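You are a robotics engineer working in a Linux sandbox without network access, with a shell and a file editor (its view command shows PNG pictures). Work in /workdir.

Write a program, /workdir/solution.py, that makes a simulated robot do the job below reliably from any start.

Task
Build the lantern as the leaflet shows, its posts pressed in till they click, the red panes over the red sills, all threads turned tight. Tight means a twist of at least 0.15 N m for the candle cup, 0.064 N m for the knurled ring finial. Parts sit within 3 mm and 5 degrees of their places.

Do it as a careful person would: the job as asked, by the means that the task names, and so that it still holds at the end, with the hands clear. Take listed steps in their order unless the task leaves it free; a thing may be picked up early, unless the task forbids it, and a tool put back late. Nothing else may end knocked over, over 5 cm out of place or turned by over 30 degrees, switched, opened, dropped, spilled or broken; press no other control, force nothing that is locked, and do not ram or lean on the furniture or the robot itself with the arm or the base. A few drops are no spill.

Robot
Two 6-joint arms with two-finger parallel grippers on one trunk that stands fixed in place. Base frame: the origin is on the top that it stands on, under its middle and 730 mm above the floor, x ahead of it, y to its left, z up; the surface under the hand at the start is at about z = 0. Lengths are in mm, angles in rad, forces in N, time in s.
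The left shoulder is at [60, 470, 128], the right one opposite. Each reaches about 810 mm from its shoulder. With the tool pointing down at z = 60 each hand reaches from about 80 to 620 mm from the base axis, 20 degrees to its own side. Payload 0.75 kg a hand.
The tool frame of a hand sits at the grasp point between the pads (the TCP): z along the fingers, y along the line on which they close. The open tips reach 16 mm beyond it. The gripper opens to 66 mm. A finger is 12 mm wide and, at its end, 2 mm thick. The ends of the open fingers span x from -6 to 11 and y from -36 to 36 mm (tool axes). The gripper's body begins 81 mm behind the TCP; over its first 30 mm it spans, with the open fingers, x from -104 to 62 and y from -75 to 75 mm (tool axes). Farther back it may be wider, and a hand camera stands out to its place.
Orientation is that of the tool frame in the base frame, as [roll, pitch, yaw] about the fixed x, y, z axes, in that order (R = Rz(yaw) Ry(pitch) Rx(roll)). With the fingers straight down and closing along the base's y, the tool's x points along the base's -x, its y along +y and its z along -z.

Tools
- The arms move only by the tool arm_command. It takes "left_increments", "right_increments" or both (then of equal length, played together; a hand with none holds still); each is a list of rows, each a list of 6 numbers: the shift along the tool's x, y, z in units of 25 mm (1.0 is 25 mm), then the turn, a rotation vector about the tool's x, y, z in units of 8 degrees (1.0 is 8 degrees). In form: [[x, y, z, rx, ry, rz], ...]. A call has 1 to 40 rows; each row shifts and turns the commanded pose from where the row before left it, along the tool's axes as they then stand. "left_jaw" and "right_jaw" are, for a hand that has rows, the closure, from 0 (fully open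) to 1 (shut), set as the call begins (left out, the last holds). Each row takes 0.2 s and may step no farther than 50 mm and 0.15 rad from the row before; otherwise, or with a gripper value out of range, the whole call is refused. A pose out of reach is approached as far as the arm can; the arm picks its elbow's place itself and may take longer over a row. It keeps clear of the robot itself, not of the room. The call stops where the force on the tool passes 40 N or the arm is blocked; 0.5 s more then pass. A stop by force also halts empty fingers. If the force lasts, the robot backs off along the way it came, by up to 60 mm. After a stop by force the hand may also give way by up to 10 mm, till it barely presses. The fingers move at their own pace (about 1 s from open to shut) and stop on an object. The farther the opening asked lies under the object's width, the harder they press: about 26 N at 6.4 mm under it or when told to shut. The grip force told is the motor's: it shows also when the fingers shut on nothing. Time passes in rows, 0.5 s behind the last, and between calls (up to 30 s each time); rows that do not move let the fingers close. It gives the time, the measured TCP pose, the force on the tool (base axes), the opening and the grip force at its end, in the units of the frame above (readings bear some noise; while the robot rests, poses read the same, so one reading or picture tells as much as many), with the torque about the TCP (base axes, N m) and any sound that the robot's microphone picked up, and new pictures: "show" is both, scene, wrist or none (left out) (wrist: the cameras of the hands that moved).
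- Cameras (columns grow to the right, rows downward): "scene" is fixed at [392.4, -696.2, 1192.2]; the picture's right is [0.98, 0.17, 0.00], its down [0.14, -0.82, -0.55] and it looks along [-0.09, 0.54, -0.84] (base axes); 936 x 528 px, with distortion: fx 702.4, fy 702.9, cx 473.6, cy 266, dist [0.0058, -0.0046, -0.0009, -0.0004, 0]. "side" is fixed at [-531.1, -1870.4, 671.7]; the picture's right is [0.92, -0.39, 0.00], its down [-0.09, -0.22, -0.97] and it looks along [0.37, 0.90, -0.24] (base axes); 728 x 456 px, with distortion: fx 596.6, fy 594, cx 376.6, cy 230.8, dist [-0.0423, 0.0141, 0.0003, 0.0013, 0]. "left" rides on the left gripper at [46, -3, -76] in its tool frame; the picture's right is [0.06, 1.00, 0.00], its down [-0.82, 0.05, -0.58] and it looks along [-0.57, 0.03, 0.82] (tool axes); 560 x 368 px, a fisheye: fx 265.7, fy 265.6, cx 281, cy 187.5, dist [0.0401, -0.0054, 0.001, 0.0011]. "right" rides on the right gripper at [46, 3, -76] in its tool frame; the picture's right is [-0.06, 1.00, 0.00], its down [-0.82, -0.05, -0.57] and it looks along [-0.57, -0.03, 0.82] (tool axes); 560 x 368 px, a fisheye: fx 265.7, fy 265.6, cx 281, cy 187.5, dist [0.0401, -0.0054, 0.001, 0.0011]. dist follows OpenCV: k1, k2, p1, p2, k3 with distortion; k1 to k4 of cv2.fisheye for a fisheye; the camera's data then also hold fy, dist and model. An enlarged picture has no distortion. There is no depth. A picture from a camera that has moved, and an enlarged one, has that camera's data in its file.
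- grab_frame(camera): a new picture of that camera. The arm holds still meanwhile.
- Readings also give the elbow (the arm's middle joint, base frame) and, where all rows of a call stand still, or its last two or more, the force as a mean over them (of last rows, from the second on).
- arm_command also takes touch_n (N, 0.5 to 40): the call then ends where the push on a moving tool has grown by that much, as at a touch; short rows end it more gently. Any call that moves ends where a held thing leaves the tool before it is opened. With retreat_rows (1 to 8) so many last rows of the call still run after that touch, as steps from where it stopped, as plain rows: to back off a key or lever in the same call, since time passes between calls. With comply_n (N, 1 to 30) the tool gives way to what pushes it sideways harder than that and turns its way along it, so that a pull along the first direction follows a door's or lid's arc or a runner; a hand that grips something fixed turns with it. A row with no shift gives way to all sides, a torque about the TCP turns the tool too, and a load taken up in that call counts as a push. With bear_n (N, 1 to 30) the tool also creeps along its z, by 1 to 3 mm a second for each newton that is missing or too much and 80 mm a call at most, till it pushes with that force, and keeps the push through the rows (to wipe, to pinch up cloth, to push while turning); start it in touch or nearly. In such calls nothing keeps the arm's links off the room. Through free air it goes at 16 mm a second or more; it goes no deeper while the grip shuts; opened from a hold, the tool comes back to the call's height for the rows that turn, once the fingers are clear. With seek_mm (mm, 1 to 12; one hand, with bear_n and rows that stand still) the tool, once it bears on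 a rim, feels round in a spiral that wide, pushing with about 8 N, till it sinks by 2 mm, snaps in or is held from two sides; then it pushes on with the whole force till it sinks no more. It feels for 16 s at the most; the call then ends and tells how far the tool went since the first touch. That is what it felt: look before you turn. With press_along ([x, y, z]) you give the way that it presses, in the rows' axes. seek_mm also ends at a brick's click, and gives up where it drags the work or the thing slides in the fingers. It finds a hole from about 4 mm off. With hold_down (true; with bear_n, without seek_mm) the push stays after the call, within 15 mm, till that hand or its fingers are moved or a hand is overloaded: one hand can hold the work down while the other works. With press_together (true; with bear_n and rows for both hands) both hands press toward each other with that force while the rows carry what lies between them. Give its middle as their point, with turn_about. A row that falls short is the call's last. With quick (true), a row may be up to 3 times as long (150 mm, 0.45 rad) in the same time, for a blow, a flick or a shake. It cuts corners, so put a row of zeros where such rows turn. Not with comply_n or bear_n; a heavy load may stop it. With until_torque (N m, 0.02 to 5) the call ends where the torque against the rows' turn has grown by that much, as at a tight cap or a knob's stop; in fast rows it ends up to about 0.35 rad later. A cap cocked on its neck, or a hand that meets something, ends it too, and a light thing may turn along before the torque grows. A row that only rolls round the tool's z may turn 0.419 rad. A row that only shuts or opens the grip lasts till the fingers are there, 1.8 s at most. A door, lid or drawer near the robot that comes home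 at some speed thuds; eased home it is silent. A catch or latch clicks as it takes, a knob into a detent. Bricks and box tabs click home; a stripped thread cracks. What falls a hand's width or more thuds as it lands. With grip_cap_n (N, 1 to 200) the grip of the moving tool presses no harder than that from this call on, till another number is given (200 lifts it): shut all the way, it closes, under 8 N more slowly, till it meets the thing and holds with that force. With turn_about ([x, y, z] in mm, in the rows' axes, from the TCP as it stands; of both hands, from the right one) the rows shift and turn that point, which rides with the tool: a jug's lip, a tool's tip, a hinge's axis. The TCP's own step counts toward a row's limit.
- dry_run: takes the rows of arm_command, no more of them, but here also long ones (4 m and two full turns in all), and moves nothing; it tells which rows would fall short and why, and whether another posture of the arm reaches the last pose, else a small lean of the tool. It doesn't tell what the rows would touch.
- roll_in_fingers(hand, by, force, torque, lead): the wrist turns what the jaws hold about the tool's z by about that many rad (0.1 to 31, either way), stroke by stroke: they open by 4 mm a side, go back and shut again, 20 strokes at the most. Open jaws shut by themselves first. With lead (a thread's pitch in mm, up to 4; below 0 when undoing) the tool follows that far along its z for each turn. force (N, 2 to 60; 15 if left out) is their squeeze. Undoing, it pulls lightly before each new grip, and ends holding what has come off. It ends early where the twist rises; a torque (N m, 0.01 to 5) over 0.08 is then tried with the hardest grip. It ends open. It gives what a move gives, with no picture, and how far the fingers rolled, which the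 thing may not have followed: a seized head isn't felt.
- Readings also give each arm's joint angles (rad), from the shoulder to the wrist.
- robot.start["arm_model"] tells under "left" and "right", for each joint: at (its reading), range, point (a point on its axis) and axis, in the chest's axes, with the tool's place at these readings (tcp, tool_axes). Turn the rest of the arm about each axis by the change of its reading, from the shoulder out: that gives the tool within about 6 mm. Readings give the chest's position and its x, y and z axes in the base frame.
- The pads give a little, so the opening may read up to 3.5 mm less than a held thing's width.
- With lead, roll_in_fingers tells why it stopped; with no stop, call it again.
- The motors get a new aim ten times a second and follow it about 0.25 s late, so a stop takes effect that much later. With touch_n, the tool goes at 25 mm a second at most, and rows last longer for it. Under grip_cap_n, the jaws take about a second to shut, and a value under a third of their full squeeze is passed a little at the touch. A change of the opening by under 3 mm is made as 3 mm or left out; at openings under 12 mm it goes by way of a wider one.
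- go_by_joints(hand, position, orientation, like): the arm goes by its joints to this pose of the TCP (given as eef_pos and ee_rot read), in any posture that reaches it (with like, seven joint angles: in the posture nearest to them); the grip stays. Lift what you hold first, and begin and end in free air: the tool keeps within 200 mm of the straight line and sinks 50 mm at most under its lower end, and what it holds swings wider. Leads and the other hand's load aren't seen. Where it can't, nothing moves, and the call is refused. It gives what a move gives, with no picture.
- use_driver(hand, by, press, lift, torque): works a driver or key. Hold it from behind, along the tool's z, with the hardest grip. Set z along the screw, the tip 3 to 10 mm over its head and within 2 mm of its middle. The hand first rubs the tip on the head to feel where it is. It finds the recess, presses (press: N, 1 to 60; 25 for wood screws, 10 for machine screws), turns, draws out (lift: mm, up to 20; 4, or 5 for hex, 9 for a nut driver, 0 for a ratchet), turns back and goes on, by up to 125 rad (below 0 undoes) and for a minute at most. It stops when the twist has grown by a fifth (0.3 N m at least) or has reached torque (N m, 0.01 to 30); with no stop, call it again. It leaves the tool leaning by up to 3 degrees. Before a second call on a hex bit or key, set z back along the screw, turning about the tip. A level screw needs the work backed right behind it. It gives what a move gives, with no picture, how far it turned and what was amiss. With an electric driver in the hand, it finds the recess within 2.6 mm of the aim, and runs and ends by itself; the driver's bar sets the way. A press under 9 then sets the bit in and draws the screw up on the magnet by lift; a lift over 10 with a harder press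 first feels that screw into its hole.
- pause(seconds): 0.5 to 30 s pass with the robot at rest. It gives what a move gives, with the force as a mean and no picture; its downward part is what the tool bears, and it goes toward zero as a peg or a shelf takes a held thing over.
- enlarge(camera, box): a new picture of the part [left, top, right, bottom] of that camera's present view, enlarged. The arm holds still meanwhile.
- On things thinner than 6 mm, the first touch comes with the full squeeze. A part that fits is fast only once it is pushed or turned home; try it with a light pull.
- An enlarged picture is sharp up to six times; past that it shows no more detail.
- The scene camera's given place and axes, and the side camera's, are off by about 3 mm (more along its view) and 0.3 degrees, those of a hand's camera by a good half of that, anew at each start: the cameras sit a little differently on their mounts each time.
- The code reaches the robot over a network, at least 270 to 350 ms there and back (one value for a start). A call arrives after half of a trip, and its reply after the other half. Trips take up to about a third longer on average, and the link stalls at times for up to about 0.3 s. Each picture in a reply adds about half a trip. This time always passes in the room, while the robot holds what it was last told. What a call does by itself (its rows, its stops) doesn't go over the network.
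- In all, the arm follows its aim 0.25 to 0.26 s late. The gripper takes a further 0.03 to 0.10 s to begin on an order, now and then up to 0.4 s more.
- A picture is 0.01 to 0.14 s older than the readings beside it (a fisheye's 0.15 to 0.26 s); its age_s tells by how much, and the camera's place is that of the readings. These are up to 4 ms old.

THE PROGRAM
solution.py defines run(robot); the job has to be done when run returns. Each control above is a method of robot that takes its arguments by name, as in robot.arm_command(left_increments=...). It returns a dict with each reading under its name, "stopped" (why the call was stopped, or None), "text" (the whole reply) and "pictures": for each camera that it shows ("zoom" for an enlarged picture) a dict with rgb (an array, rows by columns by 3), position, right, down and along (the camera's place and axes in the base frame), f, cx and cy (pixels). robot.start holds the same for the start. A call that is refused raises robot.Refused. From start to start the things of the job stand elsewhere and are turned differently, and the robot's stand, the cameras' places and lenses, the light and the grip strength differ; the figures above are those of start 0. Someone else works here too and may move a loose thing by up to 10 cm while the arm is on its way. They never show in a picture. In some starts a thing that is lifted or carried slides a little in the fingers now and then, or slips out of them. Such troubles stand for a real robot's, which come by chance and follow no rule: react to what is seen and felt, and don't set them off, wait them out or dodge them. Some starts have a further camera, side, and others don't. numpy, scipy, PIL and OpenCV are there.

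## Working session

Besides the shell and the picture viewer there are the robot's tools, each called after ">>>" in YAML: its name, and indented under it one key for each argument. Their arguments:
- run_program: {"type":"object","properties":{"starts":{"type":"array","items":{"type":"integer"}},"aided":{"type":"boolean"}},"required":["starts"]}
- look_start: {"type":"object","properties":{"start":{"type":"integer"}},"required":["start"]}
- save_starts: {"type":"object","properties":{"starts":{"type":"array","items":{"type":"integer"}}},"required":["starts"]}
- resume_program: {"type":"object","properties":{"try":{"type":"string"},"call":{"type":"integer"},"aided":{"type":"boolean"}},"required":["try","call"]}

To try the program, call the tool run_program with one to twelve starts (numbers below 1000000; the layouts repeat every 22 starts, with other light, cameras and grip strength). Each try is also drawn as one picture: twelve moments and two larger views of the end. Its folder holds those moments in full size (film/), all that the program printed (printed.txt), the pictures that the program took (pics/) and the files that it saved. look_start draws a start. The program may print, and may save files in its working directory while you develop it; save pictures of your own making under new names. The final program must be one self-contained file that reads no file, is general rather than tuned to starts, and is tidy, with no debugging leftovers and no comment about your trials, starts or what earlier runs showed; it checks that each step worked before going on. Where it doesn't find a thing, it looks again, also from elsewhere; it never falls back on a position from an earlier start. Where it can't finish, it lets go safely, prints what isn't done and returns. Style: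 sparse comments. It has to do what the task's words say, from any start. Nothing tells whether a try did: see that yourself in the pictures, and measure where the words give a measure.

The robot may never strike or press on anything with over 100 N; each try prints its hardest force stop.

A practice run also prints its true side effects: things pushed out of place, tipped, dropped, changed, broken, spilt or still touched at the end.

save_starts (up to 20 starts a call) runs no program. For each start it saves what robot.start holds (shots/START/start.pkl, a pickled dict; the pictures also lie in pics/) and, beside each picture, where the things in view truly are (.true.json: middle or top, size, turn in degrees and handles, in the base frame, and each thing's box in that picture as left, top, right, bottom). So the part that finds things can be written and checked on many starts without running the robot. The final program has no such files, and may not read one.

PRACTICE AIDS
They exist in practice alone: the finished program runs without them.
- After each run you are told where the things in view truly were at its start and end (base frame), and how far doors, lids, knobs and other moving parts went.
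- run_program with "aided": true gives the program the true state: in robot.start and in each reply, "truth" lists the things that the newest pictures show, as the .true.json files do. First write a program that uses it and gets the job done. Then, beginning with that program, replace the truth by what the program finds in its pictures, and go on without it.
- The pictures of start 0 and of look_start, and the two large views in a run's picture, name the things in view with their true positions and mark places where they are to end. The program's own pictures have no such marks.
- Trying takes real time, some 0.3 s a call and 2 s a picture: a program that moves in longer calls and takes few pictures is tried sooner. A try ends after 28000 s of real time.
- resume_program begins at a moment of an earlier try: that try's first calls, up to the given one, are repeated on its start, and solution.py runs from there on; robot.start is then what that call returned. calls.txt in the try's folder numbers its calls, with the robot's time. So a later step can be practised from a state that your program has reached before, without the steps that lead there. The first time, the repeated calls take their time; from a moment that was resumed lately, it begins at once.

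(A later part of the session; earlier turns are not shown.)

View /workdir/v/scenes0.png

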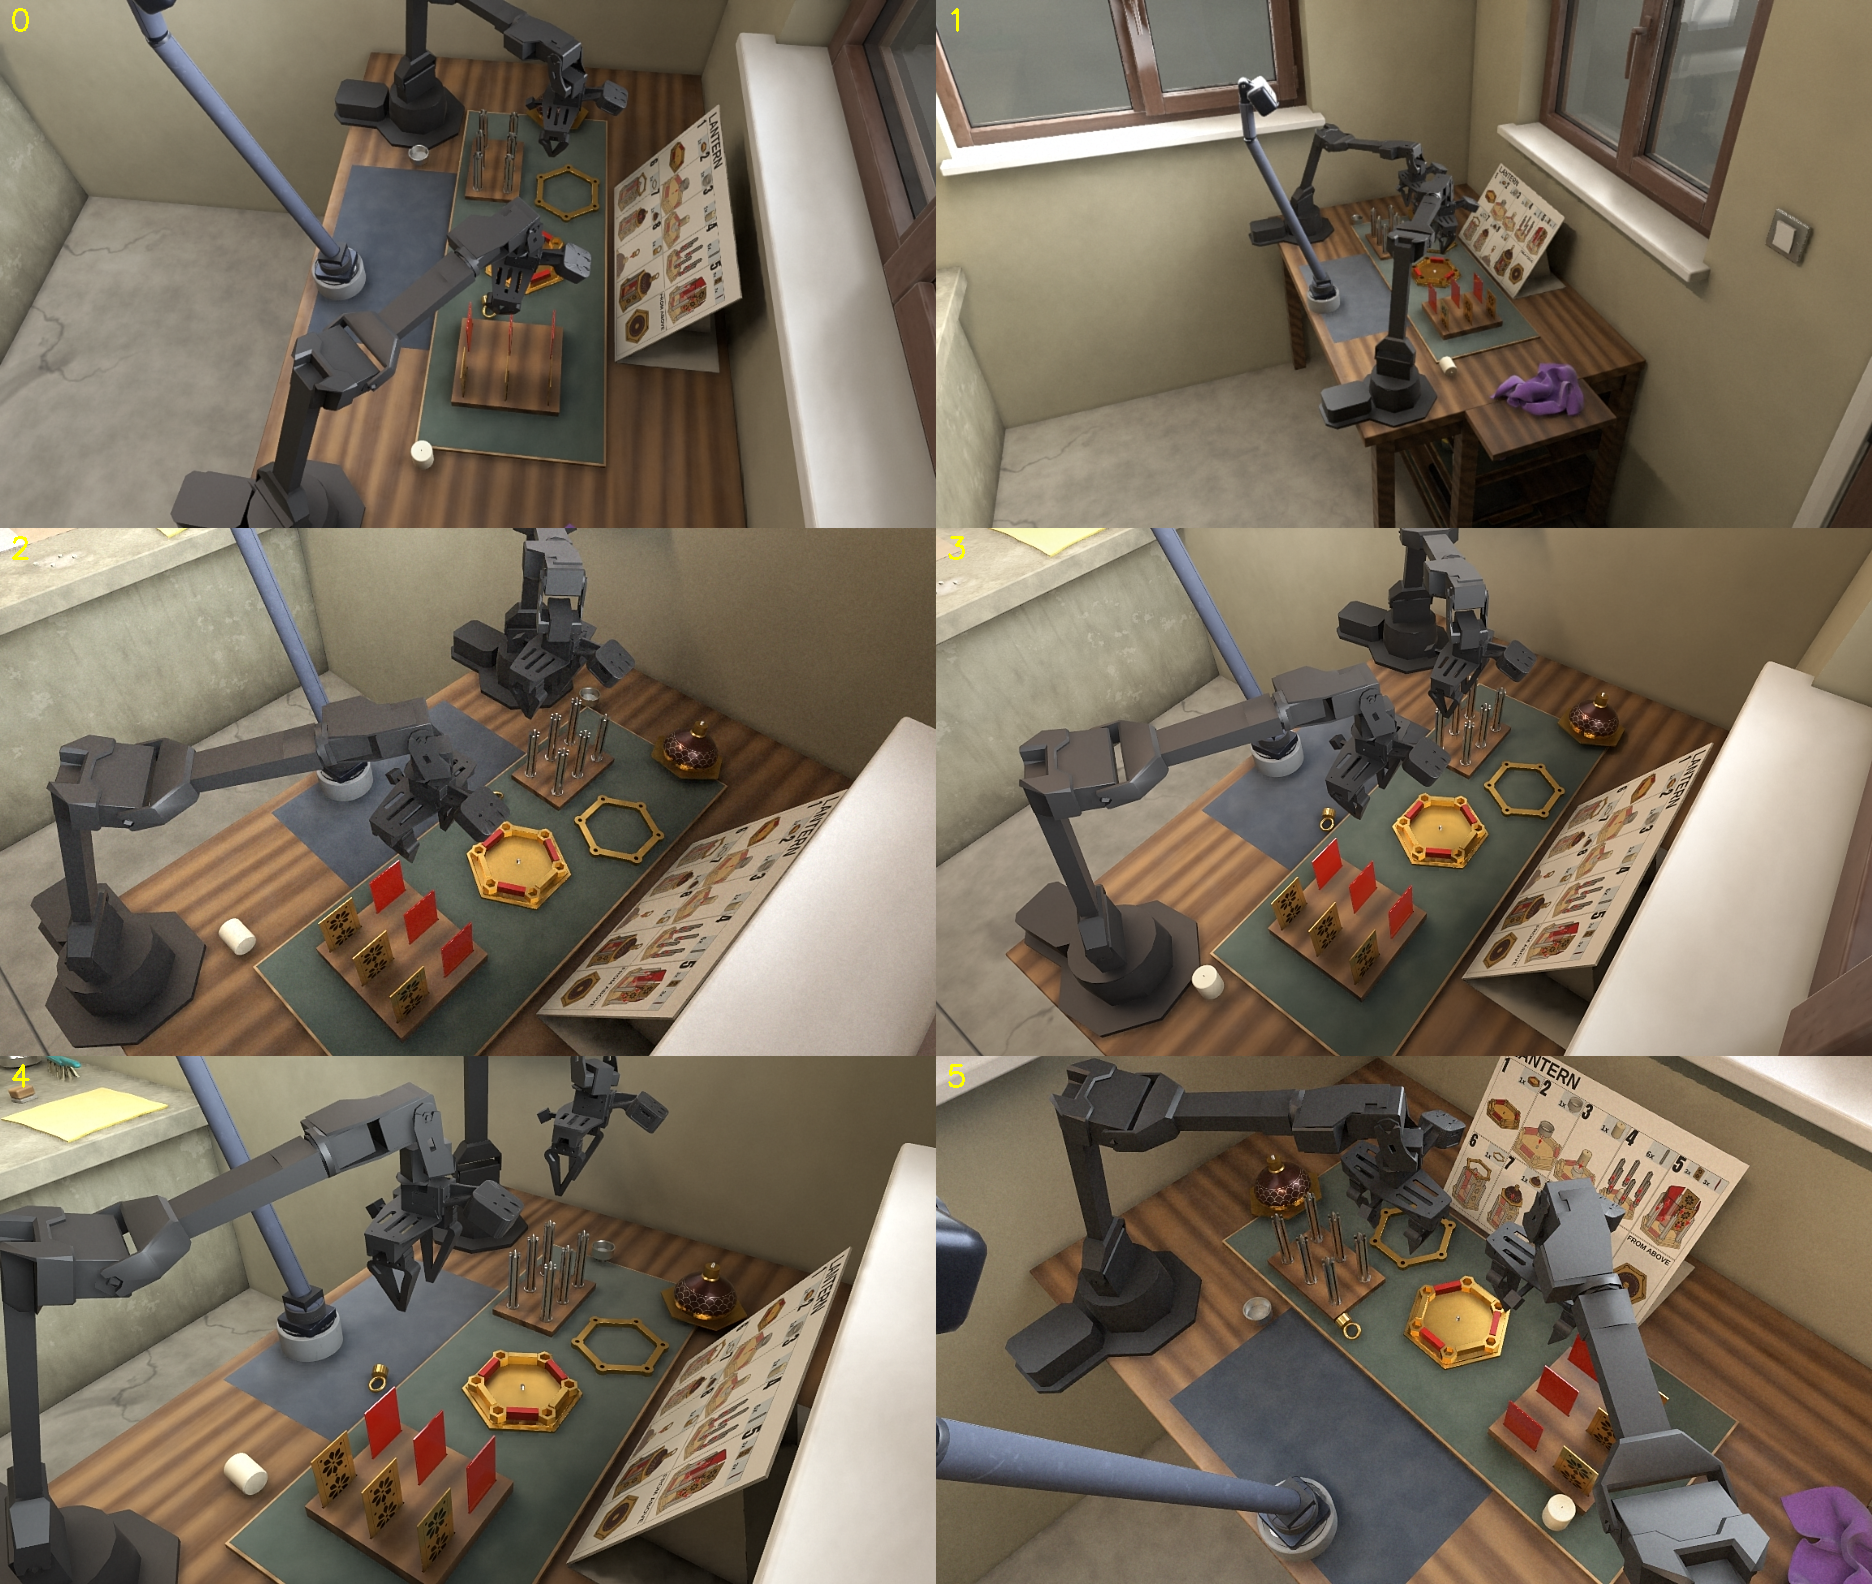

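View /workdir/v/scenes1.png

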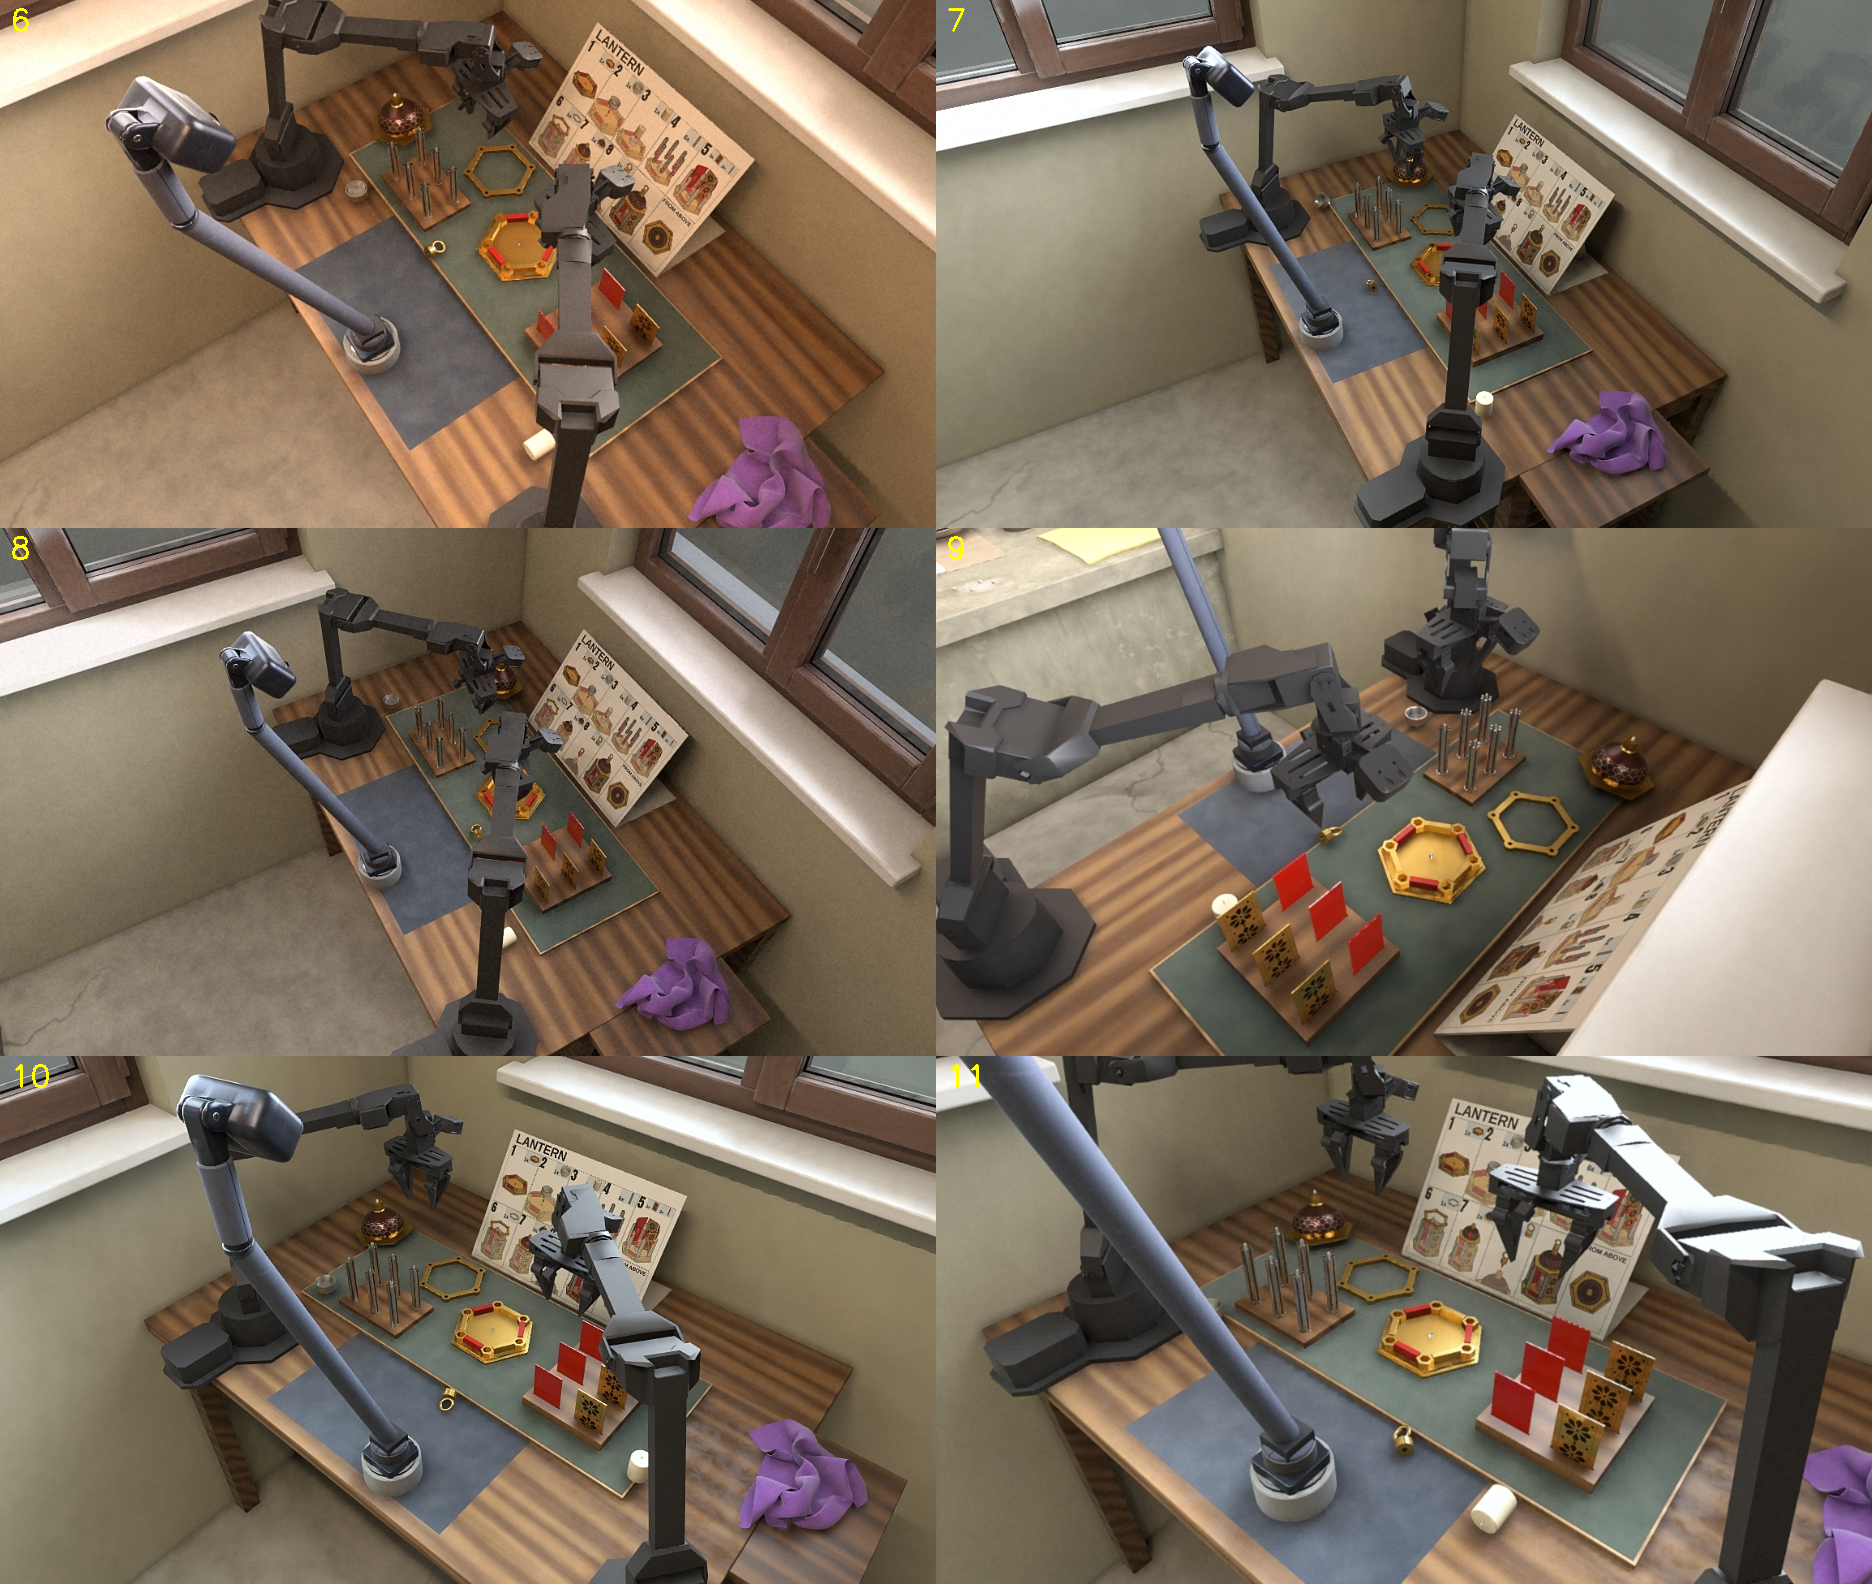

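View /workdir/v/scenes2.png

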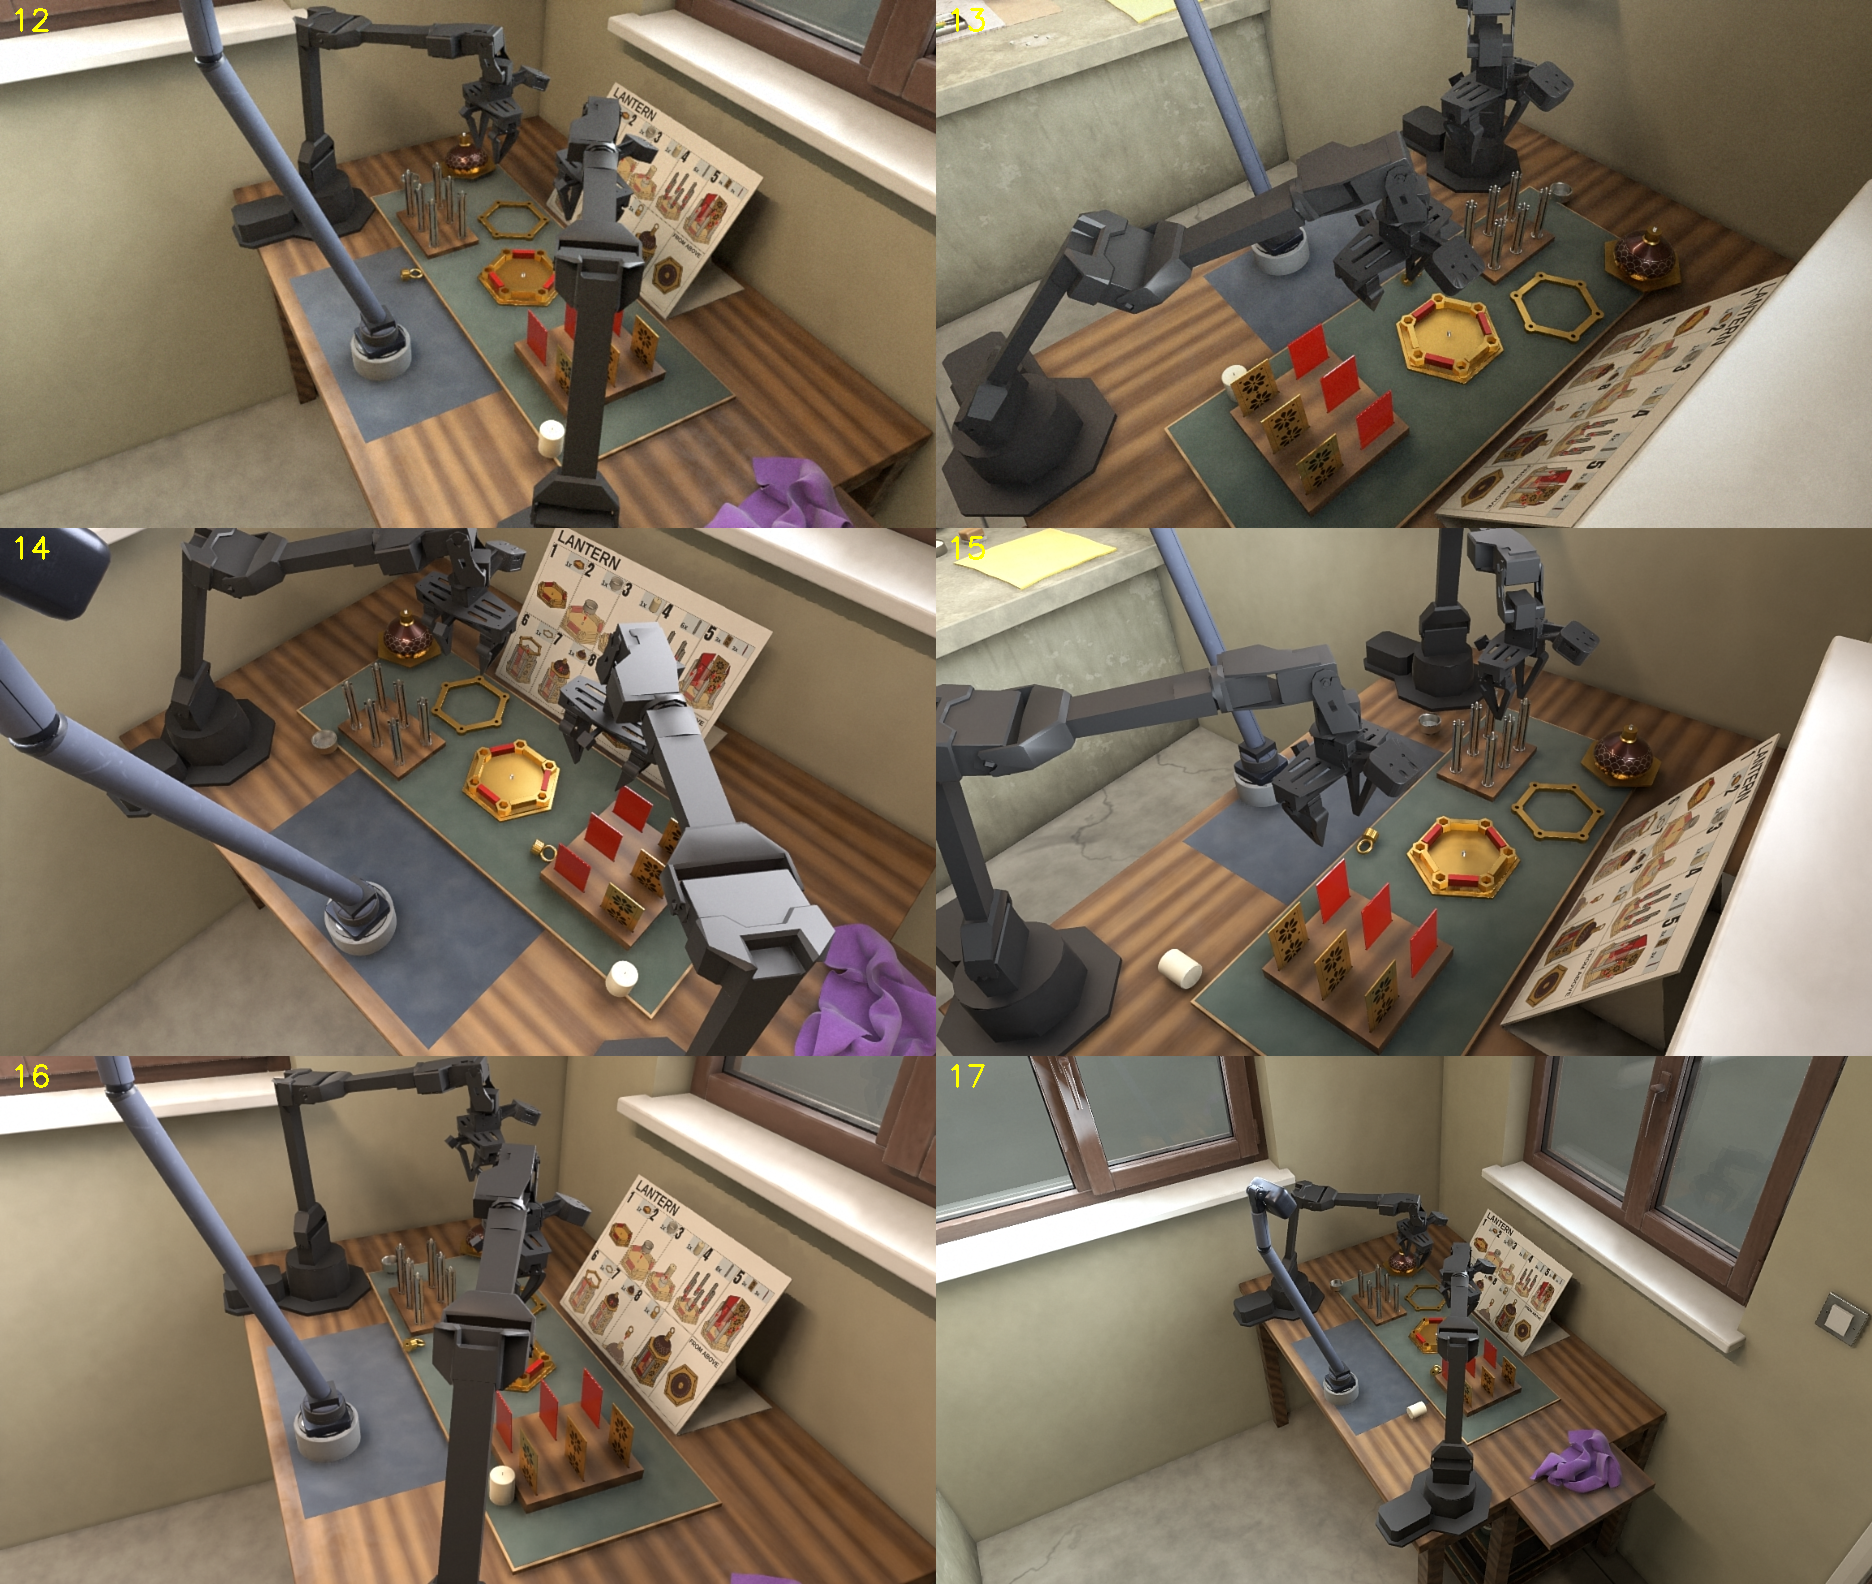

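View /workdir/v/scenes3.png

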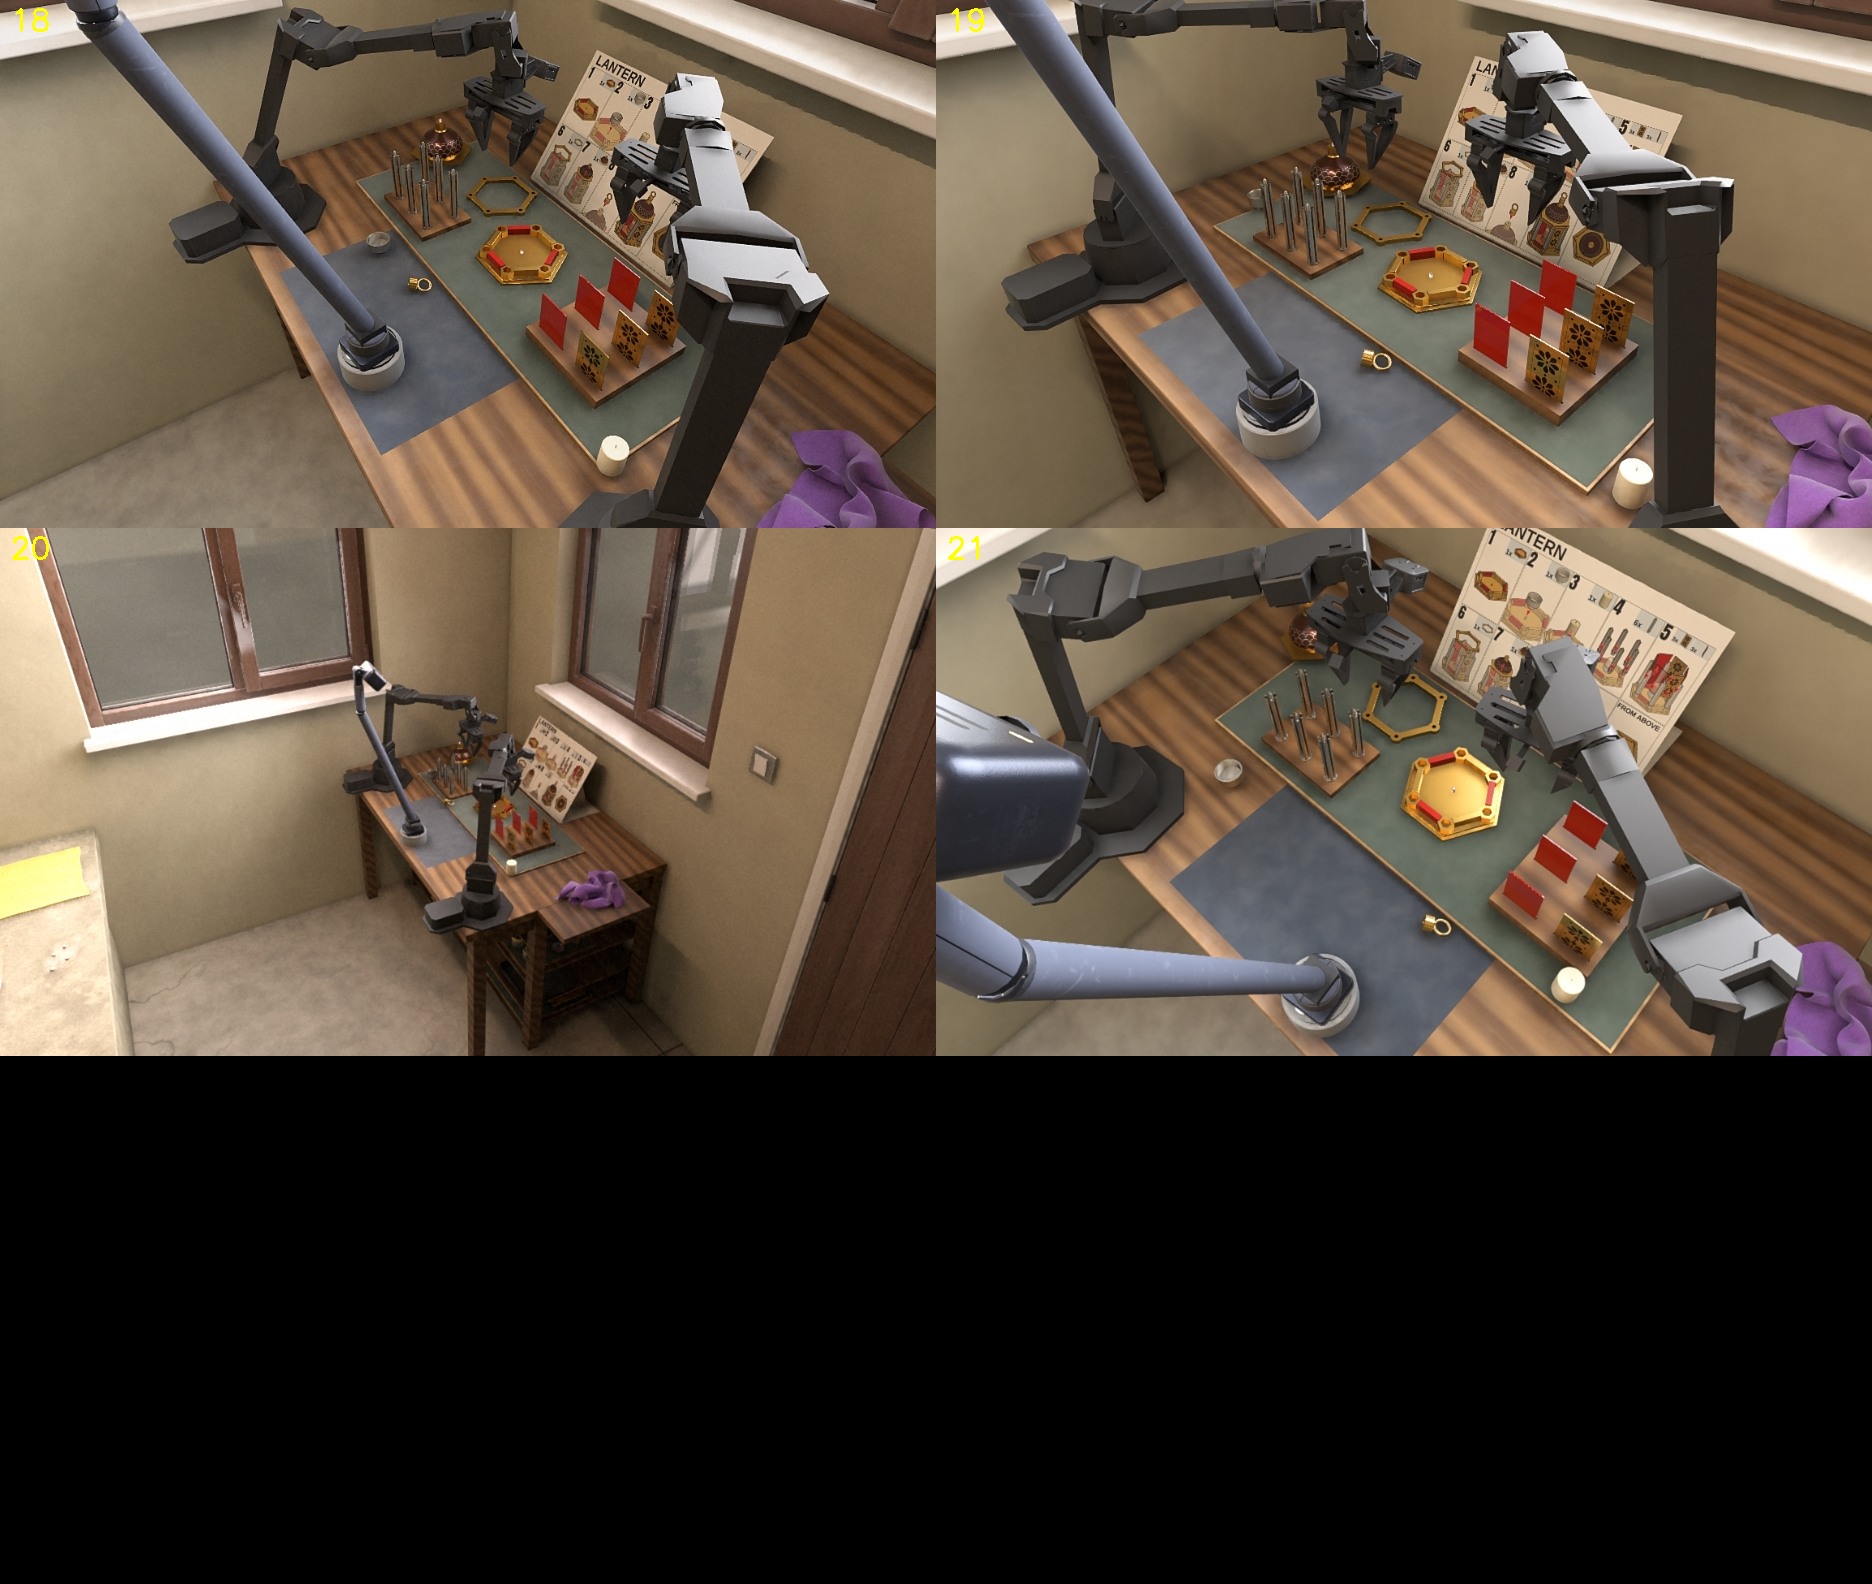

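```bash
cd /workdir; cat > tab.py <<'E'
import json,glob,pickle,numpy as np
names=set()
for i in range(22):
    T={}
    for f in glob.glob(f'shots/{i}/pics/*.true.json'):
        for t in json.load(open(f))['things']:
            T[(t['name'],tuple(t.get('centre',t.get('top'))))]=t
    d=pickle.load(open(f'shots/{i}/start.pkl','rb'))
    print('---',i,'side' in d, 'scene f',d['scene']['f'],d['scene']['position'],'L',d['left_eef_pos'],'R',d['right_eef_pos'], d['left']['f'],d['right']['f'])
    seen=set()
    for (n,c),t in sorted(T.items()):
        if n in seen: continue
        seen.add(n)
        if n not in names: print('   NEW',t); names.add(n)
        if n in('brass flower panel',): continue
        print('  ',n[:10],[int(x) for x in c],int(t['yaw']),t['tilt'],end=';')
    print()
E
python3 tab.py
```

```text
Traceback (most recent call last):
  File "/workdir/tab.py", line 9, in <module>
    print('---',i,'side' in d, 'scene f',d['scene']['f'],d['scene']['position'],'L',d['left_eef_pos'],'R',d['right_eef_pos'], d['left']['f'],d['right']['f'])
                                         ~^^^^^^^^^
KeyError: 'scene'
```

>>> look_start:
  start: 15

```text
clock: 0.0
left_eef_pos: [363.2, 209.0, 223.6]
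left_ee_rot: [3.133, -0.009, 3.139]
left_contact_force: [0.0, 0.3, -0.2]
left_torque: [-0.01, -0.02, -0.01]
left_grip_width: 65.9
left_grasp_force: 0.1
left_joint angles: [0.71, 0.145, 0.0, 1.401, 0.0, 1.606, 0.709]
left_elbow: [137.9, 403.0, 416.0]
right_eef_pos: [322.2, -146.2, 223.1]
right_ee_rot: [-3.131, -0.01, 3.14]
right_contact_force: [-0.5, 0.7, 0.2]
right_torque: [0.02, 0.01, -0.02]
right_grip_width: 65.9
right_grasp_force: 0.0
right_joint angles: [0.89, 0.208, 0.0, 1.318, 0.002, 1.63, 0.89]
right_elbow: [135.9, -377.1, 409.0]
chest position: [0.1, 0.2, 128.1]
chest axes: [[1.0, -0.0004, 0.0], [0.0004, 1.0, 0.0], [0.0, 0.0, 1.0]]
pictures: runs/003_start15/pics/000_scene.png, runs/003_start15/pics/000_right.png, runs/003_start15/pics/000_left.png, runs/003_start15/pics/000_side.png
```

```bash
cd /workdir; sed -i "s/d=pickle.load(open(f'shots\/{i}\/start.pkl','rb'))/D=pickle.load(open(f'shots\/{i}\/start.pkl','rb')); d={**D,**D['pictures']}/" tab.py; python3 tab.py
```

```text
--- 0 True scene f 702.4 [ 392.4 -696.2 1192.2] L [387.9, 243.5, 223.2] R [339.6, -101.4, 222.1] 265.7 265.7
   NEW {'name': 'brass flower panel', 'centre': [286.0, -191.0, 60.0], 'size': [58.0, 2.0, 100.0], 'yaw': -87.0, 'tilt': 2, 'foot_top_z': [10.0, 110.0]}
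   NEW {'name': 'candle cup', 'centre': [90.0, 333.0, 15.0], 'size': [44.0, 44.0, 30.0], 'yaw': 16.0, 'tilt': 0, 'foot_top_z': [0.0, 30.0]}
   candle cup [90, 333, 15] 16 0;   NEW {'name': 'crown ring', 'centre': [427.0, 286.0, 15.0], 'size': [156.0, 137.0, 9.0], 'yaw': -87.0, 'tilt': 0, 'foot_top_z': [10.0, 19.0], 'box': [246, 33, 390, 158]}
   crown ring [427, 286, 15] -87 0;   NEW {'name': 'fluted post', 'centre': [228.0, 381.0, 73.0], 'size': [21.0, 21.0, 125.0], 'yaw': -87.0, 'tilt': 0, 'foot_top_z': [10.0, 135.0], 'box': [396, -115, 517, -27]}
   fluted pos [228, 381, 73] -87 0;   NEW {'name': 'lantern dome', 'centre': [380.0, 527.0, 55.0], 'size': [148.0, 128.0, 93.0], 'yaw': -167.0, 'tilt': 10, 'foot_top_z': [-4.0, 115.0], 'box': [441, 9, 555, 145]}
   lantern do [380, 527, 55] -167 10;   NEW {'name': 'pillar candle', 'centre': [239.0, -332.0, 23.0], 'size': [36.0, 36.0, 46.0], 'yaw': -111.0, 'tilt': 0, 'foot_top_z': [0.0, 46.0]}
   pillar can [239, -332, 23] -111 0;   NEW {'name': 'red glass pane', 'centre': [281.0, -101.0, 60.0], 'size': [58.0, 2.0, 100.0], 'yaw': -87.0, 'tilt': 2, 'foot_top_z': [10.0, 110.0], 'box': [-8, -1, 20, 26]}
   red glass  [281, -101, 60] -87 2;
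--- 1 True scene f 702.4 [ -414.4 -1746.9  1282.7] L [337.6, 106.2, 223.2] R [329.0, -131.0, 222.4] 265.7 265.7
   candle cup [256, 443, 15] -81 0;   crown ring [464, 194, 15] -91 0;   fluted pos [271, 184, 73] -91 0;   lantern do [510, 395, 57] -47 0;   pillar can [230, -428, 18] 177 90;   red glass  [289, -181, 60] -91 2;
--- 2 True scene f 608.6 [ 704.  -423.4  854.6] L [313.7, 164.9, 271.3] R [337.6, -106.9, 221.9] 265.7 265.7
   candle cup [216, 492, 15] 153 0;   crown ring [454, 236, 15] -92 0;   fluted pos [261, 231, 73] -92 0;   lantern do [458, 479, 55] -13 10;   pillar can [135, -329, 18] 90 90;   red glass  [270, -135, 60] -92 2;
--- 3 True scene f 567.4 [ 616.9 -593.3  866.1] L [341.3, 96.0, 222.7] R [320.2, -151.6, 223.2] 265.7 265.7
   candle cup [211, 464, 15] 100 0;   crown ring [480, 147, 15] -98 0;   fluted pos [287, 161, 73] -98 0;   lantern do [547, 385, 55] -33 10;   pillar can [195, -441, 23] -121 0;   red glass  [260, -203, 60] -98 2;
--- 4 True scene f 633.3 [ 616.3 -597.8  671.1] L [337.0, 247.5, 260.8] R [276.9, -87.5, 260.2] 265.7 265.7
   candle cup [343, 455, 25] 95 0;   crown ring [456, 212, 15] -96 0;   fluted pos [263, 219, 73] -96 0;   lantern do [550, 384, 57] 179 0;   pillar can [111, -265, 18] 77 90;   red glass  [250, -147, 60] -96 2;
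--- 5 True scene f 650.4 [ -79.  -280.5  890.2] L [329.7, 130.7, 223.2] R [342.4, -90.3, 222.5] 265.7 265.7
   candle cup [180, 295, 15] 4 0;   crown ring [470, 225, 15] -92 0;   fluted pos [277, 219, 73] -92 0;   lantern do [383, 468, 55] -125 10;   pillar can [237, -250, 33] 3 0;   red glass  [287, -147, 60] -92 2;
--- 6 True scene f 702.4 [-126.9 -551.3 1221. ] L [369.6, 197.5, 223.8] R [330.2, -128.0, 222.9] 265.7 265.7
   candle cup [143, 327, 15] -12 0;   crown ring [429, 212, 15] -88 0;   fluted pos [233, 312, 73] -88 0;   lantern do [318, 447, 55] 126 10;   pillar can [152, -320, 18] 90 90;   red glass  [272, -171, 60] -88 2;
--- 7 True scene f 702.4 [ -393.4 -1091.7  1226.1] L [316.1, 162.1, 293.6] R [342.4, -92.2, 222.0] 265.7 265.7
   candle cup [220, 460, 18] 18 46;   crown ring [463, 227, 15] -93 0;   fluted pos [270, 224, 73] -93 0;   lantern do [507, 455, 57] 92 0;   pillar can [205, -374, 23] 59 0;   red glass  [273, -142, 60] -93 2;
--- 8 True scene f 702.4 [-149.6 -892.2 1437.5] L [348.9, 231.0, 223.6] R [282.0, -68.6, 257.8] 265.7 265.7
   candle cup [209, 506, 15] 30 0;   crown ring [439, 259, 15] -85 0;   fluted pos [238, 349, 73] -85 0;   lantern do [526, 458, 53] 21 7;   pillar can [190, -285, 18] -81 90;   red glass  [303, -132, 60] -85 2;
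--- 9 True scene f 570.4 [ 760.8 -366.1  743.7] L [296.1, 194.7, 264.4] R [346.0, -76.6, 221.9] 265.7 265.7
   candle cup [98, 316, 15] 128 0;   crown ring [445, 250, 15] -87 0;   fluted pos [247, 348, 73] -87 0;   lantern do [482, 469, 54] -38 9;   pillar can [244, -224, 33] -90 0;   red glass  [294, -136, 60] -87 2;
--- 10 True scene f 702.4 [-438.3 -572.1 1002.2] L [383.1, 294.7, 249.2] R [342.0, -91.9, 221.8] 265.7 265.7
   candle cup [228, 446, 25] -9 0;   crown ring [439, 267, 15] -89 0;   fluted pos [244, 370, 73] -89 0;   lantern do [461, 520, 54] 7 9;   pillar can [266, -320, 33] 81 0;   red glass  [278, -115, 60] -89 2;
--- 11 True scene f 620.0 [-300.3 -408.6  640.6] L [368.0, 199.7, 222.8] R [330.3, -128.3, 223.2] 265.7 265.7
   candle cup [154, 360, 15] 88 0;   crown ring [408, 205, 15] -92 0;   fluted pos [215, 197, 73] -92 0;   lantern do [465, 409, 56] -87 8;   pillar can [112, -217, 18] -91 90;   red glass  [229, -168, 60] -92 2;
--- 12 True scene f 702.4 [-260.3 -818.2  894.5] L [308.4, 175.3, 245.8] R [344.6, -82.0, 221.8] 265.7 265.7
   candle cup [262, 456, 25] 18 0;   crown ring [403, 232, 15] -92 0;   fluted pos [209, 225, 73] -92 0;   lantern do [419, 481, 54] -47 8;   pillar can [148, -300, 33] -132 0;   red glass  [222, -141, 60] -92 2;
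--- 13 True scene f 570.4 [ 706.6 -361.9  754.3] L [290.1, 204.6, 291.4] R [352.3, -38.5, 221.4] 265.7 265.7
   candle cup [268, 501, 15] -112 0;   crown ring [436, 249, 15] -92 0;   fluted pos [243, 242, 73] -92 0;   lantern do [486, 440, 57] 62 0;   pillar can [201, -219, 33] 31 0;   red glass  [254, -123, 60] -92 2;
--- 14 True scene f 600.3 [-164.3 -366.6  855.2] L [340.1, 101.7, 251.3] R [317.0, -158.1, 223.1] 265.7 265.7
   candle cup [186, 306, 15] -167 0;   crown ring [438, 176, 15] -93 0;   fluted pos [244, 172, 73] -93 0;   lantern do [480, 387, 57] 107 0;   pillar can [177, -339, 33] -163 0;   red glass  [251, -194, 60] -93 2;
--- 15 True scene f 631.8 [ 716.8 -521.4  755.9] L [363.2, 209.0, 223.6] R [322.2, -146.2, 223.1] 265.7 265.7
   candle cup [139, 311, 15] 123 0;   crown ring [453, 242, 15] -88 0;   fluted pos [256, 342, 73] -88 0;   lantern do [489, 422, 57] -23 0;   pillar can [189, -333, 18] -86 90;   red glass  [297, -142, 60] -88 2;
--- 16 True scene f 702.4 [ -53.6 -860.9  799.9] L [356.8, 293.5, 279.1] R [288.2, -36.8, 248.2] 265.7 265.7
   candle cup [220, 471, 25] 39 0;   crown ring [413, 261, 15] -89 0;   fluted pos [217, 364, 73] -89 0;   lantern do [458, 509, 53] -52 7;   pillar can [216, -209, 33] 146 0;   red glass  [253, -121, 60] -89 2;
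--- 17 True scene f 702.4 [ -586.8 -1313.1  1497.1] L [369.9, 195.3, 223.7] R [345.5, -77.0, 221.7] 265.7 265.7
   candle cup [210, 429, 25] -56 0;   crown ring [447, 226, 15] -91 0;   fluted pos [254, 216, 73] -91 0;   lantern do [471, 421, 57] -158 0;   pillar can [142, -186, 18] 89 90;   red glass  [272, -150, 60] -91 2;
--- 18 True scene f 551.3 [-230.8 -509.9  724. ] L [344.8, 83.2, 221.5] R [363.2, -207.5, 222.8] 265.7 265.7
   candle cup [164, 226, 15] 169 0;   crown ring [457, 188, 15] -98 0;   fluted pos [264, 202, 73] -98 0;   lantern do [468, 411, 57] 149 0;   pillar can [148, -358, 33] -75 0;   red glass  [235, -162, 60] -98 2;
--- 19 True scene f 658.5 [-319.  -507.2  648.3] L [315.0, 161.7, 223.3] R [341.7, -96.5, 222.1] 265.7 265.7
   candle cup [327, 465, 25] -124 0;   crown ring [451, 230, 15] -94 0;   fluted pos [257, 230, 73] -94 0;   lantern do [494, 431, 57] -104 0;   pillar can [202, -376, 23] 117 0;   red glass  [257, -136, 60] -94 2;
--- 20 True scene f 702.4 [ -731.8 -2095.8  1581.2] L [317.2, 159.2, 246.8] R [328.5, -132.5, 222.9] 265.7 265.7
   candle cup [237, 387, 25] -160 0;   crown ring [445, 232, 15] -88 0;   fluted pos [248, 331, 73] -88 0;   lantern do [413, 481, 54] 7 9;   pillar can [239, -349, 33] -165 0;   red glass  [290, -152, 60] -88 2;
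--- 21 True scene f 644.5 [-122.  -230.3  898.3] L [322.6, 147.9, 251.1] R [340.3, -97.0, 222.8] 265.7 265.7
   candle cup [195, 350, 15] -40 0;   crown ring [477, 196, 15] -98 0;   fluted pos [284, 209, 73] -98 0;   lantern do [525, 436, 54] -59 9;   pillar can [197, -266, 33] 3 0;   red glass  [258, -156, 60] -98 2;
```

View /workdir/runs/003_start15/pics/000_scene.png

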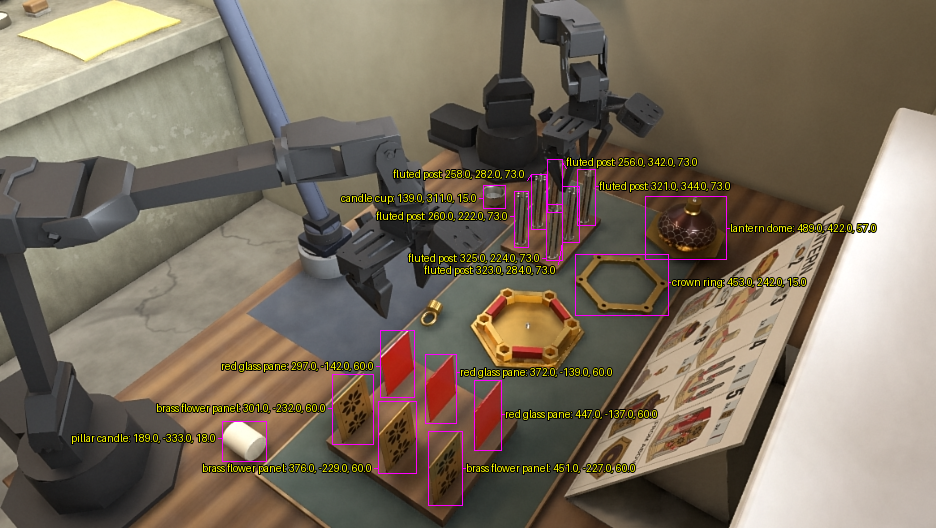

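```bash
cd /workdir; cat > solution.py <<'E'
import numpy as np, pickle, time
from scipy.spatial.transform import Rotation as Ro
def run(robot):
    print([m for m in dir(robot) if not m.startswith('_')])
    print(robot.start.keys())
    print(robot.start.get('truth'))
    r=robot.arm_command(left_increments=[[0.5,0.5,-0.3,0,0,0]]*8,right_increments=[[0.5,-0.8,-0.3,0,0,0]]*8,show='both')
    print(r['text']); print(r.keys())
    r=robot.arm_command(left_increments=[[0,0,0,0,0,0]]*2,right_increments=[[0,0,0,0,0,0]]*2)
    print(r['text'])
    r=robot.arm_command(left_increments=[[0,0,0,0,0,0]]*2,right_increments=[[0,0,0,0,0,0]]*2)
    print(r['text'])
    for box in ([490,0,650,130],[620,20,780,170],[490,80,650,210],[590,110,750,250],[450,200,580,300],[420,130,520,220],[330,110,460,260],[360,60,460,150],[520,300,580,350],[300,190,350,240]):
        r=robot.enlarge(camera='scene',box=box)
    print(r['text']); print({k:(v.shape if k=='rgb' else v) for k,v in r['pictures']['zoom'].items()})
    r=robot.enlarge(camera='left',box=[200,50,380,230])
    print(r['text']); print({k:(v.shape if k=='rgb' else v) for k,v in r['pictures']['zoom'].items()})
    r=robot.enlarge(camera='left',box=[0,0,560,368])
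    print(r['text']); print({k:(v.shape if k=='rgb' else v) for k,v in r['pictures']['zoom'].items()})
E
```

```text
(no output)
```

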